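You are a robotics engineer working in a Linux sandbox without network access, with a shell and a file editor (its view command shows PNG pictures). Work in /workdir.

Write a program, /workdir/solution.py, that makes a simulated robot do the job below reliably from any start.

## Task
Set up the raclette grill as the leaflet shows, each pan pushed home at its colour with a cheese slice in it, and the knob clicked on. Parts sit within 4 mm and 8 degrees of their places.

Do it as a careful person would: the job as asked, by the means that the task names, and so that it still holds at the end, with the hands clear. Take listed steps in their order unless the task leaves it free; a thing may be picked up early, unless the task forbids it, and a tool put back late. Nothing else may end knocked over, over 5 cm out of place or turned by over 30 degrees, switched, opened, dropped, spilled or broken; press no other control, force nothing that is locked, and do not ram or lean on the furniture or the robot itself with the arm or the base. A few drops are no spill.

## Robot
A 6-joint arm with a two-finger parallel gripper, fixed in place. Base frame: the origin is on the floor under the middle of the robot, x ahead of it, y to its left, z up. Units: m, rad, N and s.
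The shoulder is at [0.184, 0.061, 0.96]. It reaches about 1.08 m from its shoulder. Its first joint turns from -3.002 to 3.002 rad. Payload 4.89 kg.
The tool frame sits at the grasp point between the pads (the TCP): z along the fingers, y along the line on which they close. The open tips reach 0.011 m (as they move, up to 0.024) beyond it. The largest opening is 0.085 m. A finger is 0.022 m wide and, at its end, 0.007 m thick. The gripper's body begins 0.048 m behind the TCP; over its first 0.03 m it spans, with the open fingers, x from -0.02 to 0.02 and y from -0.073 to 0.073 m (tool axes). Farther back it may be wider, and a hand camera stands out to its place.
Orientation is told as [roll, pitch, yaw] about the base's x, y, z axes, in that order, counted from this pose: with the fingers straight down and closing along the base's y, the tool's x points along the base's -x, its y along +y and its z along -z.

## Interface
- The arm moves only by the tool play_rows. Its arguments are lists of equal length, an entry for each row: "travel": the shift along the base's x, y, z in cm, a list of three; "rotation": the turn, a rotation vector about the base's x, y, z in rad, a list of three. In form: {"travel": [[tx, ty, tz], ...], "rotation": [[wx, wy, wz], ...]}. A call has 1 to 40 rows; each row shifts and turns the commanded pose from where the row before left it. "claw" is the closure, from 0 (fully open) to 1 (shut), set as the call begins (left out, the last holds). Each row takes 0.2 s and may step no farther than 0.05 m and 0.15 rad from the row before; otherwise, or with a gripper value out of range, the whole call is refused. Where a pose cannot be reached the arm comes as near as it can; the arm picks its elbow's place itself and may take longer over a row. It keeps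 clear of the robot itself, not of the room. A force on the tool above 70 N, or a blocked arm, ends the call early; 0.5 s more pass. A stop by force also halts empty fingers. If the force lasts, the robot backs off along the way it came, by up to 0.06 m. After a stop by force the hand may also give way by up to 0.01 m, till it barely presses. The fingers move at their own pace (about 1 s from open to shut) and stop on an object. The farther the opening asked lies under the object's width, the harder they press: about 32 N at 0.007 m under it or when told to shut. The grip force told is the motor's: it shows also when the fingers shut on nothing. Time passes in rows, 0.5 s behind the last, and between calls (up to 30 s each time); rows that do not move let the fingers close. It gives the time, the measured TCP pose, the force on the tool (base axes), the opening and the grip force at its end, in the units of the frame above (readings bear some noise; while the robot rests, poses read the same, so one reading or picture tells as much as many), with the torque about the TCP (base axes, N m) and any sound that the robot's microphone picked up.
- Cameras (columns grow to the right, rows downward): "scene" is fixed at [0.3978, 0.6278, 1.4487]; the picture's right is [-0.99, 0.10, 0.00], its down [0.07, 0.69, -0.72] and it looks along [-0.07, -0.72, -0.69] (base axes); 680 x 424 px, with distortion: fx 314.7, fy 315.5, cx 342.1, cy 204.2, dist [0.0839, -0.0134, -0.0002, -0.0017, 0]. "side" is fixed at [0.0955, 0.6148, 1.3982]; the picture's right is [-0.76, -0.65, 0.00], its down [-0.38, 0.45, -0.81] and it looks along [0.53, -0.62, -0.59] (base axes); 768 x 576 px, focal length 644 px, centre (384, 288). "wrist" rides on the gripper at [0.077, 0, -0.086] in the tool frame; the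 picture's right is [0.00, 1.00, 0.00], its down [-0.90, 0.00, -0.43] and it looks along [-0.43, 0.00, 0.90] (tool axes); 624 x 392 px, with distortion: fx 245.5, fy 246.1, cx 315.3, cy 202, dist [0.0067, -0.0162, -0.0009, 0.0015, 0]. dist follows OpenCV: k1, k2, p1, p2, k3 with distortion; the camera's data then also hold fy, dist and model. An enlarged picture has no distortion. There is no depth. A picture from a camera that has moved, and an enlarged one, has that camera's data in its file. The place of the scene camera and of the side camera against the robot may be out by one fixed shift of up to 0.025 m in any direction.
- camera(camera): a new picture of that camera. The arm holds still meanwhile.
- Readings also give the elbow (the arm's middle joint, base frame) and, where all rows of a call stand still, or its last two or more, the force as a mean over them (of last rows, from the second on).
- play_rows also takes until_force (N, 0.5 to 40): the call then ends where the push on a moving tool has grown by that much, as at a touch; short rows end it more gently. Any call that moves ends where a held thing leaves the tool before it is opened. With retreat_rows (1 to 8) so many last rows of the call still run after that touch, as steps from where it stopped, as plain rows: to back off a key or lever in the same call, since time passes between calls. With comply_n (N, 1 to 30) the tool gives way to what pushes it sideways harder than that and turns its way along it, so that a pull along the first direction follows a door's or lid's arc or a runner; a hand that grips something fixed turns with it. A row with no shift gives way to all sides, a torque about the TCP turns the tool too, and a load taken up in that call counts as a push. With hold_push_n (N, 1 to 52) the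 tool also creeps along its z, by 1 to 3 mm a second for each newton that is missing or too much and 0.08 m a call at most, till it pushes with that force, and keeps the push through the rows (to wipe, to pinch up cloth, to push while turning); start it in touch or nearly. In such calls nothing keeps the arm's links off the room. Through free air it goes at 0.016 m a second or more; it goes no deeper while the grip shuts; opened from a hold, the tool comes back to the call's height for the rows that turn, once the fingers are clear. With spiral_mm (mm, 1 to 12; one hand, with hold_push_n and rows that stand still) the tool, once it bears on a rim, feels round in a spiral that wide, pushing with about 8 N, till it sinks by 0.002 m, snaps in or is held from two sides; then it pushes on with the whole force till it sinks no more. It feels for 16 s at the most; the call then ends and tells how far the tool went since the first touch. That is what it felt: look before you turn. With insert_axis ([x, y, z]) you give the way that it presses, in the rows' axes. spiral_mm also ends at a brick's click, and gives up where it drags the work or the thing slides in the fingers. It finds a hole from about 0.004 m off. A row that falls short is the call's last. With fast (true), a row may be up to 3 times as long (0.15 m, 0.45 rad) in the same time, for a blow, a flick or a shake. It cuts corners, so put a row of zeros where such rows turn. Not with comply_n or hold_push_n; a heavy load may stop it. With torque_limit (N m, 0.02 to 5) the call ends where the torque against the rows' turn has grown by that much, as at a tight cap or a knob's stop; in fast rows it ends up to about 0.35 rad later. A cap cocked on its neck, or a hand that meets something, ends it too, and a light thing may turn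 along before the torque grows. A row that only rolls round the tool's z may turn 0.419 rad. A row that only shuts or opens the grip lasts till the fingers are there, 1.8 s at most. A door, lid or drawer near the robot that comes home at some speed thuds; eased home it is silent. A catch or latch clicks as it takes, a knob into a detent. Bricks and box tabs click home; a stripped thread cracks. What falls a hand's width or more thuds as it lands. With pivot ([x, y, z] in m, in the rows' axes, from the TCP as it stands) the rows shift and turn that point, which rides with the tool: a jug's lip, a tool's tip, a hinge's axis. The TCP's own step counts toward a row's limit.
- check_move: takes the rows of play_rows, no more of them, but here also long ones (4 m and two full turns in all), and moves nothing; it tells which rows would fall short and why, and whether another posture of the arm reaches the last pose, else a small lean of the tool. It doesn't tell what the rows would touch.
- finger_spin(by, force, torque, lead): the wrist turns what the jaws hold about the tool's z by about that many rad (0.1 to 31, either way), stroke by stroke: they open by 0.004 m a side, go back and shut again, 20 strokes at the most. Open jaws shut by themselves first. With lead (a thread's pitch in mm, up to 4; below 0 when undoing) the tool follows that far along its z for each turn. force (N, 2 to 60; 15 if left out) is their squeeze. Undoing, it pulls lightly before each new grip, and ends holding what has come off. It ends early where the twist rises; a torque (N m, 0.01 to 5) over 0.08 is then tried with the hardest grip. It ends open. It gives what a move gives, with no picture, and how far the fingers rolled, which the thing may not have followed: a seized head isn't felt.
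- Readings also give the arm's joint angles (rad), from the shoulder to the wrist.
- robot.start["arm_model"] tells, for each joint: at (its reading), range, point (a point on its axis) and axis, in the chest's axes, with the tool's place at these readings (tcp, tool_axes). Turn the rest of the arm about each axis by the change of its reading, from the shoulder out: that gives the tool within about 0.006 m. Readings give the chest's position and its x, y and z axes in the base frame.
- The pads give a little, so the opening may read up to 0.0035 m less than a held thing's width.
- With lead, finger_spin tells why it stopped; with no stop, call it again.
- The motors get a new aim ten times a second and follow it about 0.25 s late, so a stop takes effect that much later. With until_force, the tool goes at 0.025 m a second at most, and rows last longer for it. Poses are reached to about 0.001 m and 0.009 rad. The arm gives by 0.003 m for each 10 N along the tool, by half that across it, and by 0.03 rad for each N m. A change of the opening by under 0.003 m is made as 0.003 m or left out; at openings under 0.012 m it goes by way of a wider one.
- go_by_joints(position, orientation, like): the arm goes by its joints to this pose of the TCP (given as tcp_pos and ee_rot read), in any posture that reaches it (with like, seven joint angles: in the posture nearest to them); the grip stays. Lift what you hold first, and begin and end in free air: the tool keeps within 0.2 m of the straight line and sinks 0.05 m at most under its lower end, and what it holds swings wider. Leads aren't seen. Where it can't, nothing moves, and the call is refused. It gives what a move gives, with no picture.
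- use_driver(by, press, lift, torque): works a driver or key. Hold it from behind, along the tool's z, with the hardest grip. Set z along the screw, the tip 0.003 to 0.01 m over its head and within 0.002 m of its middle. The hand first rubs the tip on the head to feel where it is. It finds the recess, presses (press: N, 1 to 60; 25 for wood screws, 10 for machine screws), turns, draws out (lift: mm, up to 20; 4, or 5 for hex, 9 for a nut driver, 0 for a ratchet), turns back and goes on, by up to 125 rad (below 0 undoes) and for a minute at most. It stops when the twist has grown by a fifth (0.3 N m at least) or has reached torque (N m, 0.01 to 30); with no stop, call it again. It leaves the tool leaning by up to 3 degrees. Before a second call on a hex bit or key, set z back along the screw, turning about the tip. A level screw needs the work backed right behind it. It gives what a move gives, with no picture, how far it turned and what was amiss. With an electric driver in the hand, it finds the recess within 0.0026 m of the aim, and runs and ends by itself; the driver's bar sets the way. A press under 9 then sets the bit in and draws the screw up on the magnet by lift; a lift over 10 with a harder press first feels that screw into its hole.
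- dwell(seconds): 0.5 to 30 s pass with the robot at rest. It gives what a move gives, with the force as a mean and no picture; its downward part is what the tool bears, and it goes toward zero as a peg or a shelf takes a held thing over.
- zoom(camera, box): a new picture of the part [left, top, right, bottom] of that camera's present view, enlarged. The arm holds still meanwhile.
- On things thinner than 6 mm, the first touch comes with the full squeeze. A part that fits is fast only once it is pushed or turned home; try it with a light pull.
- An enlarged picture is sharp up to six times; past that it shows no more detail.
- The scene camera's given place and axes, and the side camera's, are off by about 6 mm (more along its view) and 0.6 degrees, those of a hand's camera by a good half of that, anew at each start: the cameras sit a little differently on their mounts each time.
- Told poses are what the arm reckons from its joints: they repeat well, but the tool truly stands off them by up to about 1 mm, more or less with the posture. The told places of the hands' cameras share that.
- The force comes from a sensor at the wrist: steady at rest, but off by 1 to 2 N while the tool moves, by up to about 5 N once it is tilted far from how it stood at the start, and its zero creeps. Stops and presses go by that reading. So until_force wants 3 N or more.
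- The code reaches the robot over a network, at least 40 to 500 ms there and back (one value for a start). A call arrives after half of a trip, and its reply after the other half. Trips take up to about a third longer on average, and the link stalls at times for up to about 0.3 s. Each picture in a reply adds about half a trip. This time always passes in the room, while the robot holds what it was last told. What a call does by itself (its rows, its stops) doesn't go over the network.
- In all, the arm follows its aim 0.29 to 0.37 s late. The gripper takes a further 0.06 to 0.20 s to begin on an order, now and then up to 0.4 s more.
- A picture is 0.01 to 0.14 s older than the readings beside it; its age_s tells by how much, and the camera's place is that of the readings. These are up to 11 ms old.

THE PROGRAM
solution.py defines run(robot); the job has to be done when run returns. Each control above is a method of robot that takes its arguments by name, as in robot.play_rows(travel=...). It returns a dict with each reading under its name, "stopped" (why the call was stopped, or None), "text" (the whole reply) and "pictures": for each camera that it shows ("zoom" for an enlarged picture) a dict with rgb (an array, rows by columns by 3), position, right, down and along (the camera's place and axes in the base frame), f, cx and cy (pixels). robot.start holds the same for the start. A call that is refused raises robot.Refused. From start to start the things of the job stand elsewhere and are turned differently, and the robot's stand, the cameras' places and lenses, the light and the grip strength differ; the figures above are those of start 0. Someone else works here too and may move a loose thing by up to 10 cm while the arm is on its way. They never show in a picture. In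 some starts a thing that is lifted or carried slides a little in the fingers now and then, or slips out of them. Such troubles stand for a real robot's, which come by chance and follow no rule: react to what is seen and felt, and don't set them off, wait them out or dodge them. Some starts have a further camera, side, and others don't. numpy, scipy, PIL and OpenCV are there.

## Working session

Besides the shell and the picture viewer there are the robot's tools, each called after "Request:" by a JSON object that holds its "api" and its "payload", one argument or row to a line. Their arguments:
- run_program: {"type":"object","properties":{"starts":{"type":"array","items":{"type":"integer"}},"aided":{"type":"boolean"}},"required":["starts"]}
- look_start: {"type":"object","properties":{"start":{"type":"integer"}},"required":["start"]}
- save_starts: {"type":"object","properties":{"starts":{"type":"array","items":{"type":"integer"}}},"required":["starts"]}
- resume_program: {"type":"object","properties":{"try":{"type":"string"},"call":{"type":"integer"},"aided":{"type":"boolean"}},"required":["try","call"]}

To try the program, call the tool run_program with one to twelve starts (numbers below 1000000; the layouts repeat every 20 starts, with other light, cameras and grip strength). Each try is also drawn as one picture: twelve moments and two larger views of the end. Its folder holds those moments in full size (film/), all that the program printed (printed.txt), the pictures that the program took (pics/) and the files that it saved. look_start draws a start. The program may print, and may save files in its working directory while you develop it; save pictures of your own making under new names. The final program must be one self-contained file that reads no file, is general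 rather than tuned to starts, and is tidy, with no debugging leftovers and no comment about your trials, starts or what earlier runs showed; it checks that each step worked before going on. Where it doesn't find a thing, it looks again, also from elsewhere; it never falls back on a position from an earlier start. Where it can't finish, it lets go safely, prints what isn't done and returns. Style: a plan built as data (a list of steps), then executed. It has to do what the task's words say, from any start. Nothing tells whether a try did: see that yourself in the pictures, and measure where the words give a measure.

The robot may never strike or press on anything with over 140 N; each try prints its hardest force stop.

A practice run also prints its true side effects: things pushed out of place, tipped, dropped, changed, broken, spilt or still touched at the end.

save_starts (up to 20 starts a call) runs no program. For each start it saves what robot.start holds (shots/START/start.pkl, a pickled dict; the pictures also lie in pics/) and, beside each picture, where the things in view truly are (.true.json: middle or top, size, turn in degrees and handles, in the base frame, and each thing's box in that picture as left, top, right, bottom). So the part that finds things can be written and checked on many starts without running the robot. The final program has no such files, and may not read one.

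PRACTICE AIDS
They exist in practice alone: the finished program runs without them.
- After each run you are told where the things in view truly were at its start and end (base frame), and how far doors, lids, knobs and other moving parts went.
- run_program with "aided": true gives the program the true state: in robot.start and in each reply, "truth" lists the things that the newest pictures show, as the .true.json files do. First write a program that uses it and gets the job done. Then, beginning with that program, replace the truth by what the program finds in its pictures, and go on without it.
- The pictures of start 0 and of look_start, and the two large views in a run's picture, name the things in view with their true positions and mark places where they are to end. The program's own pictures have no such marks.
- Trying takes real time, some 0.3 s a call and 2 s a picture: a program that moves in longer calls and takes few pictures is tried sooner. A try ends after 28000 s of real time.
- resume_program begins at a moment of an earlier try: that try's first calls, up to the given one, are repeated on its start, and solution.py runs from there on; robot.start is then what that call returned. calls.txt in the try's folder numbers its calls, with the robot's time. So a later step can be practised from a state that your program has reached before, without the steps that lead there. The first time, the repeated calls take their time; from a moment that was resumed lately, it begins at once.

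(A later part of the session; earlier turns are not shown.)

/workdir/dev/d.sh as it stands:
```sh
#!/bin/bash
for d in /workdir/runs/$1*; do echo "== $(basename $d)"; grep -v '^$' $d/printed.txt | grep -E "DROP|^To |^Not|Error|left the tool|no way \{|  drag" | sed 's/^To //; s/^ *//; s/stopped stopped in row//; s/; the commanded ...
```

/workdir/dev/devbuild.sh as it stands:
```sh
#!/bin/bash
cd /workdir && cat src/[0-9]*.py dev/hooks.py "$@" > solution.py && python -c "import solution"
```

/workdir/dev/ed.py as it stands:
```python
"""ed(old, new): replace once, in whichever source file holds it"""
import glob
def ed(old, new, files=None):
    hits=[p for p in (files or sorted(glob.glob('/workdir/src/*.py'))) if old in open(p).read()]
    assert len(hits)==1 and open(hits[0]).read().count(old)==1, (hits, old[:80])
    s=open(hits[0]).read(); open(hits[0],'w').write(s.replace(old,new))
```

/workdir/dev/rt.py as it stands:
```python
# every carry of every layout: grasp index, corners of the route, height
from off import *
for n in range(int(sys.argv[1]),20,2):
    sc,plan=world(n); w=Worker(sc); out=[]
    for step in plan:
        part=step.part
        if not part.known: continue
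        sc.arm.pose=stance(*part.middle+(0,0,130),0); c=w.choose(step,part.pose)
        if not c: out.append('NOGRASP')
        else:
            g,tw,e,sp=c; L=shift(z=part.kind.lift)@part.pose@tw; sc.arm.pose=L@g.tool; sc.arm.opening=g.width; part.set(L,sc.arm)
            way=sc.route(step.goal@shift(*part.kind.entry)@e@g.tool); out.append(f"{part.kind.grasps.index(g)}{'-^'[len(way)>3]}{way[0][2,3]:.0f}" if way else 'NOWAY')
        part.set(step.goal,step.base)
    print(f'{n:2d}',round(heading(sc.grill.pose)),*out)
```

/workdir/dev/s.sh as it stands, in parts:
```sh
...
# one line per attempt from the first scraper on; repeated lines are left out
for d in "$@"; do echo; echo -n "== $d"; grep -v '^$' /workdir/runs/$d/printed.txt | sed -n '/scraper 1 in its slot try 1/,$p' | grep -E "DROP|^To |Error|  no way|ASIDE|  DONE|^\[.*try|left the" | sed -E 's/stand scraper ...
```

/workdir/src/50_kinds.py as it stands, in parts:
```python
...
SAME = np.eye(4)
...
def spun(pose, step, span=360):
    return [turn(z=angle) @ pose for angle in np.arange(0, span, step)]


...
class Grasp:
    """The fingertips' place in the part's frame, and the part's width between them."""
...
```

Request:
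{"api": "run_program", "payload": {
  "starts": [108,109,110,111,117,115]
}}

```text
start 108: the program ran to its end; ended at 1671 s after 1145 calls; force stops 0; side effects: none; picture: runs/029_start108/film.png
truly, at the start (base frame, m): raclette grill middle [0.551, 0.196, 0.784], turned -84.0 degrees; red raclette pan middle [0.479, 0.475, 0.755], turned 0.0 degrees; yellow raclette pan middle [0.558, 0.475, 0.755], turned 0.0 degrees; green raclette pan middle [0.637, 0.475, 0.755], turned 0.0 degrees; blue raclette pan middle [0.716, 0.475, 0.755], turned 0.0 degrees; raclette slice middle [0.493, 0.597, 0.771], turned -90.0 degrees; raclette slice middle [0.703, 0.597, 0.771], turned -90.0 degrees; raclette slice middle [0.563, 0.597, 0.771], turned -90.0 degrees; raclette slice middle [0.633, 0.597, 0.771], turned -90.0 degrees; ribbed plate middle [0.648, -0.1, 0.76], turned -90.0 degrees; pancake plate middle [0.511, -0.1, 0.76], turned -90.0 degrees; cheese scraper middle [0.662, -0.223, 0.802], turned -90.0 degrees; cheese scraper middle [0.606, -0.223, 0.802], turned -90.0 degrees; cheese scraper middle [0.55, -0.223, 0.802], turned -90.0 degrees; cheese scraper middle [0.494, -0.223, 0.802], turned -90.0 degrees; heat knob middle [0.723, -0.22, 0.756], turned -90.0 degrees
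truly, at the end (base frame, m): raclette grill middle [0.551, 0.196, 0.784], turned -84.0 degrees; red raclette pan middle [0.504, 0.295, 0.769], turned -84.0 degrees; yellow raclette pan middle [0.512, 0.227, 0.769], turned -84.0 degrees; green raclette pan middle [0.518, 0.158, 0.769], turned -84.0 degrees; blue raclette pan middle [0.528, 0.089, 0.769], turned -84.0 degrees; raclette slice middle [0.562, 0.093, 0.768], turned 96.0 degrees; raclette slice middle [0.539, 0.298, 0.768], turned -175.0 degrees; raclette slice middle [0.548, 0.234, 0.768], turned -172.0 degrees; ribbed plate middle [0.544, 0.267, 0.828], turned -84.0 degrees; pancake plate middle [0.559, 0.127, 0.828], turned -84.0 degrees; cheese scraper middle [0.493, 0.347, 0.836], turned 6.0 degrees; cheese scraper middle [0.52, 0.348, 0.836], turned 6.0 degrees; cheese scraper middle [0.549, 0.352, 0.836], turned -174.0 degrees; cheese scraper middle [0.574, 0.354, 0.836], turned 6.0 degrees; heat knob middle [0.721, -0.22, 0.756], turned -90.0 degrees; walnut tray middle [0.596, -0.135, 0.755], turned -90.0 degrees

start 109: the program ran to its end; ended at 1411 s after 1131 calls; force stops 0; side effects: none; picture: runs/029_start109/film.png
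truly, at the start (base frame, m): raclette grill middle [0.503, 0.04, 0.784], turned -90.0 degrees; red raclette pan middle [0.379, 0.325, 0.755], turned 0.0 degrees; yellow raclette pan middle [0.458, 0.325, 0.755], turned 0.0 degrees; green raclette pan middle [0.537, 0.325, 0.755], turned 0.0 degrees; blue raclette pan middle [0.616, 0.325, 0.755], turned 0.0 degrees; raclette slice middle [0.393, 0.447, 0.771], turned -90.0 degrees; raclette slice middle [0.603, 0.447, 0.771], turned -90.0 degrees; raclette slice middle [0.463, 0.447, 0.771], turned -90.0 degrees; raclette slice middle [0.533, 0.447, 0.771], turned -90.0 degrees; ribbed plate middle [0.548, -0.25, 0.76], turned -90.0 degrees; pancake plate middle [0.411, -0.25, 0.76], turned -90.0 degrees; cheese scraper middle [0.562, -0.373, 0.802], turned -90.0 degrees; cheese scraper middle [0.506, -0.373, 0.802], turned -90.0 degrees; cheese scraper middle [0.45, -0.373, 0.802], turned -90.0 degrees; cheese scraper middle [0.394, -0.373, 0.802], turned -90.0 degrees; heat knob middle [0.623, -0.37, 0.756], turned -90.0 degrees
truly, at the end (base frame, m): raclette grill middle [0.503, 0.04, 0.784], turned -90.0 degrees; red raclette pan middle [0.467, 0.143, 0.769], turned -91.0 degrees; yellow raclette pan middle [0.468, 0.075, 0.769], turned -90.0 degrees; green raclette pan middle [0.467, 0.006, 0.769], turned -90.0 degrees; blue raclette pan middle [0.467, -0.063, 0.769], turned -90.0 degrees; raclette slice middle [0.502, -0.063, 0.768], turned -180.0 degrees; raclette slice middle [0.502, 0.141, 0.768], turned 179.0 degrees; raclette slice middle [0.502, 0.006, 0.768], turned -178.0 degrees; raclette slice middle [0.503, 0.074, 0.768], turned -180.0 degrees; ribbed plate middle [0.504, 0.111, 0.828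], turned -90.0 degrees; pancake plate middle [0.504, -0.03, 0.828], turned -90.0 degrees; cheese scraper middle [0.464, 0.195, 0.836], turned 0.0 degrees; cheese scraper middle [0.491, 0.196, 0.836], turned 0.0 degrees; cheese scraper middle [0.517, 0.194, 0.836], turned 180.0 degrees; cheese scraper middle [0.545, 0.196, 0.836], turned 0.0 degrees; heat knob middle [0.488, -0.115, 0.829], turned -91.0 degrees

start 110: the program ran to its end; ended at 2029 s after 1411 calls; force stops 0; side effects: none; picture: runs/029_start110/film.png
truly, at the start (base frame, m): raclette grill middle [0.581, 0.044, 0.784], turned -91.0 degrees; red raclette pan middle [0.479, 0.325, 0.755], turned 0.0 degrees; yellow raclette pan middle [0.558, 0.325, 0.755], turned 0.0 degrees; green raclette pan middle [0.637, 0.325, 0.755], turned 0.0 degrees; blue raclette pan middle [0.716, 0.325, 0.755], turned 0.0 degrees; raclette slice middle [0.493, 0.447, 0.771], turned -90.0 degrees; raclette slice middle [0.703, 0.447, 0.771], turned -90.0 degrees; raclette slice middle [0.563, 0.447, 0.771], turned -90.0 degrees; raclette slice middle [0.633, 0.447, 0.771], turned -90.0 degrees; ribbed plate middle [0.648, -0.25, 0.76], turned -90.0 degrees; pancake plate middle [0.511, -0.25, 0.76], turned -90.0 degrees; cheese scraper middle [0.662, -0.373, 0.802], turned -90.0 degrees; cheese scraper middle [0.606, -0.373, 0.802], turned -90.0 degrees; cheese scraper middle [0.55, -0.373, 0.802], turned -90.0 degrees; cheese scraper middle [0.494, -0.373, 0.802], turned -90.0 degrees; heat knob middle [0.723, -0.37, 0.756], turned -90.0 degrees
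truly, at the end (base frame, m): raclette grill middle [0.581, 0.044, 0.784], turned -91.0 degrees; red raclette pan middle [0.547, 0.147, 0.769], turned -91.0 degrees; yellow raclette pan middle [0.547, 0.079, 0.769], turned -91.0 degrees; green raclette pan middle [0.545, 0.009, 0.769], turned -91.0 degrees; blue raclette pan middle [0.544, -0.059, 0.769], turned -90.0 degrees; raclette slice middle [0.578, -0.059, 0.768], turned 179.0 degrees; raclette slice middle [0.581, 0.147, 0.768], turned 178.0 degrees; raclette slice middle [0.58, 0.008, 0.768], turned 179.0 degrees; raclette slice middle [0.582, 0.081, 0.768], turned -179.0 degrees; ribbed plate middle [0.583, 0.115, 0.828], turned -91.0 degrees; pancake plate middle [0.581, -0.026, 0.828], turned -91.0 degrees; cheese scraper middle [0.541, 0.199, 0.836], turned 0.0 degrees; cheese scraper middle [0.569, 0.199, 0.836], turned 0.0 degrees; cheese scraper middle [0.65, -0.261, 0.755], turned 2.0 degrees; cheese scraper middle [0.623, 0.198, 0.836], turned -1.0 degrees; heat knob middle [0.565, -0.111, 0.829], turned -91.0 degrees

start 111: the program ran to its end; ended at 1898 s after 1015 calls; force stops 0; side effects: none; picture: runs/029_start111/film.png
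truly, at the start (base frame, m): raclette grill middle [0.653, 0.09, 0.784], turned -90.0 degrees; red raclette pan middle [0.52, 0.381, 0.755], turned -3.0 degrees; yellow raclette pan middle [0.599, 0.377, 0.755], turned -3.0 degrees; green raclette pan middle [0.677, 0.373, 0.755], turned -3.0 degrees; blue raclette pan middle [0.756, 0.368, 0.755], turned -3.0 degrees; raclette slice middle [0.54, 0.502, 0.771], turned -93.0 degrees; raclette slice middle [0.749, 0.491, 0.771], turned -93.0 degrees; raclette slice middle [0.61, 0.499, 0.771], turned -93.0 degrees; raclette slice middle [0.68, 0.495, 0.771], turned -93.0 degrees; ribbed plate middle [0.698, -0.2, 0.76], turned -90.0 degrees; pancake plate middle [0.561, -0.2, 0.76], turned -90.0 degrees; cheese scraper middle [0.712, -0.323, 0.802], turned -90.0 degrees; cheese scraper middle [0.656, -0.323, 0.802], turned -90.0 degrees; cheese scraper middle [0.6, -0.323, 0.802], turned -90.0 degrees; cheese scraper middle [0.544, -0.323, 0.802], turned -90.0 degrees; heat knob middle [0.773, -0.32, 0.756], turned -90.0 degrees
truly, at the end (base frame, m): raclette grill middle [0.653, 0.09, 0.784], turned -90.0 degrees; red raclette pan middle [0.617, 0.194, 0.769], turned -90.0 degrees; yellow raclette pan middle [0.617, 0.125, 0.769], turned -90.0 degrees; green raclette pan middle [0.617, 0.056, 0.769], turned -90.0 degrees; blue raclette pan middle [0.616, -0.013, 0.769], turned -90.0 degrees; raclette slice middle [0.651, -0.013, 0.768], turned -90.0 degrees; raclette slice middle [0.653, 0.195, 0.768], turned -179.0 degrees; raclette slice middle [0.652, 0.056, 0.768], turned -179.0 degrees; raclette slice middle [0.653, 0.128, 0.768], turned -179.0 degrees; ribbed plate middle [0.654, 0.16, 0.828],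 turned -90.0 degrees; pancake plate middle [0.654, 0.021, 0.828], turned -90.0 degrees; cheese scraper middle [0.613, 0.244, 0.836], turned 0.0 degrees; cheese scraper middle [0.639, 0.245, 0.836], turned 0.0 degrees; cheese scraper middle [0.667, 0.245, 0.836], turned 0.0 degrees; cheese scraper middle [0.694, 0.245, 0.836], turned 180.0 degrees; heat knob middle [0.782, -0.321, 0.756], turned -93.0 degrees

start 117: the program ran to its end; ended at 1731 s after 1058 calls; force stops 0; side effects: none; picture: runs/029_start117/film.png
truly, at the start (base frame, m): raclette grill middle [0.645, 0.1, 0.784], turned -93.0 degrees; red raclette pan middle [0.53, 0.375, 0.755], turned 0.0 degrees; yellow raclette pan middle [0.609, 0.375, 0.755], turned 0.0 degrees; green raclette pan middle [0.688, 0.374, 0.755], turned 0.0 degrees; blue raclette pan middle [0.767, 0.374, 0.755], turned 0.0 degrees; raclette slice middle [0.543, 0.497, 0.771], turned -90.0 degrees; raclette slice middle [0.753, 0.497, 0.771], turned -90.0 degrees; raclette slice middle [0.613, 0.497, 0.771], turned -90.0 degrees; raclette slice middle [0.683, 0.497, 0.771], turned -90.0 degrees; ribbed plate middle [0.698, -0.2, 0.76], turned -90.0 degrees; pancake plate middle [0.561, -0.2, 0.76], turned -90.0 degrees; cheese scraper middle [0.712, -0.323, 0.802], turned -90.0 degrees; cheese scraper middle [0.656, -0.323, 0.802], turned -90.0 degrees; cheese scraper middle [0.6, -0.323, 0.802], turned -90.0 degrees; cheese scraper middle [0.544, -0.323, 0.802], turned -90.0 degrees; heat knob middle [0.773, -0.32, 0.756], turned -90.0 degrees
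truly, at the end (base frame, m): raclette grill middle [0.645, 0.1, 0.784], turned -93.0 degrees; red raclette pan middle [0.616, 0.205, 0.769], turned -93.0 degrees; yellow raclette pan middle [0.611, 0.137, 0.769], turned -93.0 degrees; green raclette pan middle [0.608, 0.068, 0.769], turned -93.0 degrees; blue raclette pan middle [0.603, 0.0, 0.769], turned -93.0 degrees; raclette slice middle [0.64, -0.002, 0.768], turned -91.0 degrees; raclette slice middle [0.65, 0.204, 0.768], turned 177.0 degrees; raclette slice middle [0.644, 0.066, 0.768], turned 177.0 degrees; raclette slice middle [0.647, 0.136, 0.768], turned 177.0 degrees; ribbed plate middle [0.649, 0.171, 0.828], turned -93.0 degrees; pancake plate middle [0.643, 0.031, 0.828], turned -93.0 degrees; cheese scraper middle [0.612, 0.258, 0.836], turned -3.0 degrees; cheese scraper middle [0.64, 0.257, 0.836], turned -3.0 degrees; cheese scraper middle [0.666, 0.254, 0.836], turned -2.0 degrees; cheese scraper middle [0.692, 0.252, 0.836], turned -3.0 degrees; heat knob middle [0.622, -0.054, 0.829], turned -94.0 degrees

start 115: the program ran to its end; ended at 1690 s after 1214 calls; force stops 0; side effects: none; picture: runs/029_start115/film.png
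truly, at the start (base frame, m): raclette grill middle [0.577, 0.153, 0.784], turned -90.0 degrees; red raclette pan middle [0.479, 0.425, 0.755], turned 0.0 degrees; yellow raclette pan middle [0.558, 0.425, 0.755], turned 0.0 degrees; green raclette pan middle [0.637, 0.425, 0.755], turned 0.0 degrees; blue raclette pan middle [0.716, 0.425, 0.755], turned 0.0 degrees; raclette slice middle [0.493, 0.547, 0.771], turned -90.0 degrees; raclette slice middle [0.703, 0.547, 0.771], turned -90.0 degrees; raclette slice middle [0.563, 0.547, 0.771], turned -90.0 degrees; raclette slice middle [0.633, 0.547, 0.771], turned -90.0 degrees; ribbed plate middle [0.648, -0.15, 0.76], turned -90.0 degrees; pancake plate middle [0.511, -0.15, 0.76], turned -90.0 degrees; cheese scraper middle [0.662, -0.273, 0.802], turned -90.0 degrees; cheese scraper middle [0.606, -0.273, 0.802], turned -90.0 degrees; cheese scraper middle [0.55, -0.273, 0.802], turned -90.0 degrees; cheese scraper middle [0.494, -0.273, 0.802], turned -90.0 degrees; heat knob middle [0.723, -0.27, 0.756], turned -90.0 degrees
truly, at the end (base frame, m): raclette grill middle [0.577, 0.153, 0.784], turned -90.0 degrees; red raclette pan middle [0.541, 0.258, 0.769], turned -90.0 degrees; yellow raclette pan middle [0.541, 0.188, 0.769], turned -90.0 degrees; green raclette pan middle [0.542, 0.119, 0.769], turned -90.0 degrees; blue raclette pan middle [0.541, 0.051, 0.769], turned -90.0 degrees; raclette slice middle [0.576, 0.051, 0.768], turned -91.0 degrees; raclette slice middle [0.576, 0.258, 0.768], turned 180.0 degrees; raclette slice middle [0.578, 0.119, 0.768], turned 179.0 degrees; raclette slice middle [0.577, 0.191, 0.768], turned -179.0 degrees; ribbed plate middle [0.577, 0.224, 0.828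], turned -90.0 degrees; pancake plate middle [0.578, 0.083, 0.828], turned -90.0 degrees; cheese scraper middle [0.535, 0.309, 0.836], turned 0.0 degrees; cheese scraper middle [0.562, 0.309, 0.836], turned 0.0 degrees; cheese scraper middle [0.6, -0.124, 0.749], turned 142.0 degrees; cheese scraper middle [0.617, 0.309, 0.836], turned -180.0 degrees; heat knob middle [0.563, -0.002, 0.829], turned -90.0 degrees
```

```bash
cd /workdir; dev/d.sh 029 125; for s in 108 111; do grep -v '^$' runs/029_start$s/printed.txt | sed -n '/click the knob on try 1/,+14p' | cut -c1-170; done
```

```text
== 029_start108
! 462s  1: the held thing left the tool
! 596s  1: the held thing left the tool
no way {('pick', False): 48} [ 723. -220.  757.] [-0.  1. -0.] [0. 0. 1.]
DROP scraper 1 2 [262.  31.  20.] [554. -68. 757.]
stand scraper 1 in its slot: the scraper does not go in.
DROP scraper 2 2 [261. 117.  21.] [641. -69. 756.]
no way {('pick', False): 48} [ 723. -220.  757.] [-0.  1. -0.] [0. 0. 1.]
Not done: click the knob on.
== 029_start109
no way {('pick', False): 50} [ 623. -370.  756.] [-0.  1. -0.] [-0.  0.  1.]
DROP scraper 1 0 [254. -27.  21.] [ 524. -244.  756.]
DROP scraper 2 8 [250. -15.  21.] [ 449. -251.  757.]
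== 029_start110
no way {('pick', False): 50} [ 723. -370.  755.] [-0.  1. -0.] [-0.  0.  1.]
DROP scraper 1 2 [247.   3.  20.] [ 627. -236.  756.]
stand scraper 1 in its slot: there is no clear way.
DROP scraper 2 1 [308.  16.  21.] [ 648. -261.  757.]
stand scraper 2 in its slot: there is no clear way.
DROP scraper 3 22 [187. -19.  29.] [ 504. -142.  767.]
no way {('pick', False): 96} [ 503. -142.  744.] [0. 0. 1.] [-1.  0.  0.]
no way {('pick', False): 36} [ 503. -142.  744.] [0. 0. 1.] [-1.  0.  0.]
drag [-60.   1.   0.] [0.7, 0.7, 0.8, 0.9, 0.9, 1.1, 0.8, 3.7]
no way {('reach', False): 48, ('pick', True): 48, ('put', True): 96} [ 442. -142.  744.] [0. 0. 1.] [-1.  0.  0.]
stand scraper 2 in its slot: there is no clear way.
Not done: stand scraper 2 in its slot.
== 029_start111
no way {('pick', False): 48} [ 772. -320.  756.] [0. 1. 0.] [-0. -0.  1.]
DROP scraper 1 4 [292. -83.  21.] [ 625. -206.  757.]
stand scraper 1 in its slot: the scraper does not go in.
DROP scraper 2 0 [216. -16.  21.] [ 599. -168.  757.]
stand scraper 3 in its slot: there is no clear way.
! 1807s  7: the held thing left the tool
no way {('pick', False): 50} [ 782. -320.  756.] [0.4 0.9 0. ] [ 0. -0.  1.]
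Not done: click the knob on.
== 029_start115
no way {('pick', False): 48} [ 722. -269.  756.] [-0.  1. -0.] [-0.  0.  1.]
DROP scraper 1 0 [366.  -8.  20.] [ 548. -161.  756.]
stand scraper 1 in its slot: the scraper does not go in.
DROP scraper 2 1 [227.  29.  20.] [ 588. -126.  757.]
! 1312s  9: the held thing left the tool
no way {('pick', False): 32} [ 598. -124.  751.] [-0.8  0.5  0.4] [-0.6 -0.8 -0. ]
no way {('pick', False): 16} [ 598. -124.  751.] [-0.8  0.5  0.4] [-0.6 -0.8 -0. ]
no way {('pick', False): 32} [ 598. -124.  751.] [-0.8  0.5  0.4] [-0.6 -0.8 -0. ]
no way {('pick', False): 16} [ 598. -124.  751.] [-0.8  0.5  0.4] [-0.6 -0.8 -0. ]
no way {('pick', False): 32} [ 598. -124.  751.] [-0.8  0.5  0.4] [-0.6 -0.8 -0. ]
no way {('pick', False): 16} [ 598. -124.  751.] [-0.8  0.5  0.4] [-0.6 -0.8 -0. ]
no way {('pick', False): 32} [ 598. -124.  751.] [-0.8  0.5  0.4] [-0.6 -0.8 -0. ]
no way {('pick', False): 16} [ 598. -124.  751.] [-0.8  0.5  0.4] [-0.6 -0.8 -0. ]
no way {('pick', False): 32} [ 598. -124.  751.] [-0.8  0.5  0.4] [-0.6 -0.8 -0. ]
no way {('pick', False): 16} [ 598. -124.  751.] [-0.8  0.5  0.4] [-0.6 -0.8 -0. ]
no way {('pick', False): 32} [ 598. -124.  751.] [-0.8  0.5  0.4] [-0.6 -0.8 -0. ]
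no way {('pick', False): 16} [ 598. -124.  751.] [-0.8  0.5  0.4] [-0.6 -0.8 -0. ]
no way {('pick', False): 32} [ 598. -124.  751.] [-0.8  0.5  0.4] [-0.6 -0.8 -0. ]
no way {('pick', False): 16} [ 598. -124.  751.] [-0.8  0.5  0.4] [-0.6 -0.8 -0. ]
no way {('pick', False): 32} [ 598. -124.  751.] [-0.8  0.5  0.4] [-0.6 -0.8 -0. ]
no way {('pick', False): 16} [ 598. -124.  751.] [-0.8  0.5  0.4] [-0.6 -0.8 -0. ]
Not done: stand scraper 2 in its slot.
== 029_start117
! 496s  5: the held thing left the tool
drag [-1. -3.  0.] [0.5, 0.5, 0.5, 0.3, 1.1, 1.2, 2.3, 2.0, 3.0]
! 613s  4: the held thing left the tool
drag [ 0. -3.  0.] [0.0, 0.8, 0.9, 0.3, 0.4, 0.9, 1.2, 2.3]
no way {('pick', False): 48} [ 772. -319.  755.] [-0.  1.  0.] [ 0. -0.  1.]
DROP scraper 1 0 [271.  19.  20.] [ 595. -174.  756.]
DROP scraper 2 1 [284.  27.  20.] [ 602. -175.  757.]
DROP scraper 3 2 [191. -19.   9.] [559. -86. 747.]
[894s] click the knob on try 1
    no way {('pick', False): 48} [ 723. -220.  757.] [-0.  1. -0.] [0. 0. 1.]
To click the knob on: there is no way to grip the knob.
    UNDONE [277.4 141.1 -72.8] [ 0.  -0.  -5.5]
[900s] click the knob on try 2
    fit study grill v[78, 79] sup 0.80 d [ 0.1 -0.1 -0. ] [ 0.  0. -0.] 
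    no way {('pick', False): 48} [ 723. -220.  757.] [-0.  1. -0.] [0. 0. 1.]
To click the knob on: there is no way to grip the knob.
    UNDONE [277.2 141.3 -72.8] [ 0.  -0.  -5.5]
[914s] click the knob on try 3
    fit study grill v[80, 81] sup 0.77 d [ 0.1 -0.1 -0. ] [ 0.  0. -0.] 
    no way {('pick', False): 48} [ 723. -220.  757.] [-0.  1. -0.] [0. 0. 1.]
To click the knob on: there is no way to grip the knob.
    UNDONE [277.1 141.5 -72.8] [ 0.  -0.  -5.5]
[929s] click the knob on try 4
[938s] click the knob on try 1
    no way {('pick', False): 48} [ 772. -320.  756.] [0. 1. 0.] [-0. -0.  1.]
To click the knob on: there is no way to grip the knob.
    UNDONE [255.2 134.9 -72.8] [ 0.  -0.  -0.8]
[944s] click the knob on try 2
    fit study grill v[78, 79] sup 0.84 d [-0.1 -0.  -0. ] [ 0.  0. -0.] 
    no way {('pick', False): 48} [ 772. -320.  756.] [0. 1. 0.] [-0. -0.  1.]
To click the knob on: there is no way to grip the knob.
    UNDONE [255.2 134.9 -72.8] [ 0.  -0.  -0.8]
[959s] click the knob on try 3
    fit study grill v[80, 81] sup 0.86 d [ 0.1 -0.1 -0. ] [ 0.  0. -0.] 
    no way {('pick', False): 48} [ 772. -320.  756.] [0. 1. 0.] [-0. -0.  1.]
To click the knob on: there is no way to grip the knob.
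    UNDONE [255.1 135.1 -72.7] [ 0.  -0.  -0.8]
[975s] click the knob on try 4
```

```bash
cd /workdir; grep -v '^$' runs/029_start110/printed.txt | sed -n '/DROP scraper 1/,+42p' | grep -v "study grill" | cut -c1-150;  grep -v '^$' runs/029_start111/printed.txt | sed -n '/DROP scraper 1/,+22p' | grep -v "study grill" | cut -c1-150
```

```text
    DROP scraper 1 2 [247.   3.  20.] [ 627. -236.  756.]
To stand scraper 1 in its slot: it slipped.
[994s] stand scraper 1 in its slot try 1
    candidates scraper v[91, 92] [(0.72, [583.0, -204.0, 759.0], 94), (0.54, [569.0, -194.0, 759.0], 94), (0.5, [682.0, -274.0, 759.0], 94)] truth []
    fit study scraper v[93, 94] sup 0.78 d [-0.2  0.7 -0. ] [ 0.  -0.   0.1] 
    choose 14 pick [ 677. -272.  770.  -36.    0.   49.] put [604. 198. 894.  -1.   0. -45.] 16
    fit take scraper v[95] sup 0.74 d [-0.   0.1 -0. ] [ 0.  -0.   0.1] 
    weight 0.6 op 6.7 g 23.9
To stand scraper 1 in its slot: there is no clear way.
    UNDONE [ -37.1 -401.9  -20.2] [ 28.8  90.5 -27.2]
[1078s] stand scraper 1 in its slot try 2
    fit study scraper v[98, 99] sup 0.78 d [ 0.1 -0.2 -0. ] [ 0. -0.  0.] 
    choose 14 pick [ 677. -272.  770.  -36.    0.   49.] put [604. 198. 895.  -1.   0. -45.] 16
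    fit take scraper v[100] sup 0.75 d [-0.1  0.   0. ] [0.  0.  0.1] 
    weight 0.7 op 7.3 g 23.9
To stand scraper 1 in its slot: there is no clear way.
    UNDONE [ -37.2 -402.4  -20.2] [ 28.7  90.6 -27. ]
[1140s] stand scraper 1 in its slot try 3
    fit study scraper v[103, 104] sup 0.75 d [0.4 0.  0. ] [ 0.  -0.  -0.3] 
    choose 14 pick [ 677. -272.  770.  -36.    0.   49.] put [604. 198. 916.  -1.  -0. -45.] 16
    fit take scraper v[105] sup 0.73 d [ 0.3  0.3 -0. ] [ 0.  -0.   0.2] 
    weight 1.1 op 6.7 g 24.1
    fit carry grill v[106] sup 0.78 d [ 0.2 -0.2  0. ] [ 0.  -0.  -0.1] 
    fit study scraper v[107, 108] sup 0.49->0.50#3 d [0.2 0.2 0. ] [-0.  0. -0.] 
    DONE [0.2 0.2 0. ] [-0.  0. -0.]
[1226s] stand scraper 2 in its slot try 1
    choose 16 pick [ 549. -393.  859.  -90.    0.   50.] put [ 708. -259.  772. -177.   -0.  -44.] 16
    fit take scraper v[109] sup 0.22->0.76#2 d [ 2.2  0.3 -0. ] [ 0.  0. -0.] 
    weight 0.4 op 7.3 g 24.0
    DROP scraper 2 1 [308.  16.  21.] [ 648. -261.  757.]
To stand scraper 2 in its slot: it slipped.
[1270s] stand scraper 2 in its slot try 1
    candidates scraper v[112, 113] [(0.71, [594.0, -263.0, 759.0], 94), (0.7, [594.0, -263.0, 759.0], 94), (0.54, [578.0, -264.0, 759.0], 94)] truth [
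    fit study scraper v[114, 115] sup 0.77 d [-0.1 -0.2  0.3] [-0.   0.   0.2] 
    choose 13 pick [ 710. -259.  770. -178.    0.  -49.] put [615. 198. 894.  -1.   0.  45.] 16
To stand scraper 2 in its slot: there is no clear way.
    UNDONE [   2.3 -462.1  -19.7] [-2.3 93.8  2.2]
[1328s] stand scraper 2 in its slot try 2
    DROP scraper 1 4 [292. -83.  21.] [ 625. -206.  757.]
To stand scraper 1 in its slot: it slipped.
[1065s] stand scraper 1 in its slot try 1
    candidates scraper v[91, 92] [(0.82, [569.0, -200.0, 760.0], 94), (0.54, [668.0, -211.0, 760.0], 94), (0.53, [699.0, -214.0, 760.0], 94)] truth []
    fit study scraper v[93, 94] sup 0.85 d [ 0.2  0.2 -0. ] [-0.  -0.   0.1] 
    choose 14 pick [ 685. -212.  771.   -6.    0.   49.] put [675. 246. 895.  -0.   0. -45.] 16
    fit take scraper v[95] sup 0.81 d [-0.2 -0.1  0. ] [ 0.  -0.   0.1] 
    weight -0.1 op 6.7 g 31.9
    fit carry grill v[96] sup 0.80 d [0.1 0.2 0. ] [ 0. -0. -0.] 
    move 3/4N TOUCH short [ 0.3  0.1 30.2] F [-2.4, 0.7, 5.1] op 6.7 g 31.7
    fit carry grill v[97] sup 0.80 d [0.1 0.2 0. ] [ 0. -0. -0.] 
    move 3/4N TOUCH short [-0.5 -0.1 30.1] F [-2.3, 0.0, 5.7] op 6.7 g 31.6
    fit carry grill v[98] sup 0.79 d [0.  0.1 0. ] [ 0. -0. -0.] 
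    move 3/4N TOUCH short [ 0.5 -0.3 30.1] F [-2.6, 0.5, 5.2] op 6.7 g 32.0
    fit carry grill v[99] sup 0.80 d [ 0.1 -0.   0. ] [ 0. -0. -0.] 
    move 3/4N TOUCH short [-0.2 -0.1 30. ] F [-2.9, 0.2, 4.9] op 6.7 g 31.7
    fit carry grill v[100] sup 0.85 d [-0.1  0.1  0. ] [ 0. -0.  0.] 
    move 3/4N TOUCH short [-0.1  0.1 29.9] F [-2.4, 0.5, 5.4] op 6.7 g 31.4
    fit carry grill v[101] sup 0.79 d [0.  0.1 0. ] [ 0. -0.  0.] 
    move 3/4N TOUCH short [-0.9 -0.6 30.2] F [-2.5, 0.1, 5.3] op 6.7 g 31.3
To stand scraper 1 in its slot: the scraper does not go in.
    move 2/3N TOUCH short [-0.5 -0.1  8.8] F [-0.5, 2.8, 0.7] op 6.7 g 31.8
```

```bash
cd /workdir; PYTHONPATH=$PYTHONPATH:/workdir/dev python - <<'EOF'
from ed import ed
ed("    tried: list = field(default_factory=list)  # the grasps and endings that were used\n","    tried: dict = field(default_factory=dict)  # the grasp and ending of each try\n")
ed('''                failures = sum(grasp is used and ending is ended for used, ended in step.tried)
                cost = 30 * rank + 40 * failures + sum(leans) / 2 + 2 * ending[2, 3] + (swing + sum(twists)) / 20
''','''                repeats = sum(1 + (ending is ended) for used, ended in earlier if grasp is used)
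                cost = 30 * rank + 20 * repeats + sum(leans) / 2 + 2 * ending[2, 3] + (swing + sum(twists)) / 20
''')
ed('''        options = []
        for (rank, grasp)''','''        earlier, options = [choice for number, choice in step.tried.items() if number < step.tries], []
        for (rank, grasp)''')
ed('''            grasp, twin, ending, spare = choice
''','''            grasp, twin, ending, spare = choice
            step.tried[step.tries] = grasp, ending
''')
ed("        step.tried.append((grasp, ending))\n","")
ed("grasps=[Grasp((0, 0, 9), spin, lean, 27.5) for lean in (0, 20) for spin in (0, 45)], endings=spun(SAME, 90),","grasps=[Grasp((0, 0, z), spin, lean, 27.5) for z, lean in ((9, 0), (12, 20)) for spin in (0, 45)], endings=spun(SAME, 90),")
EOF
dev/devbuild.sh
```

```text
(no output)
```

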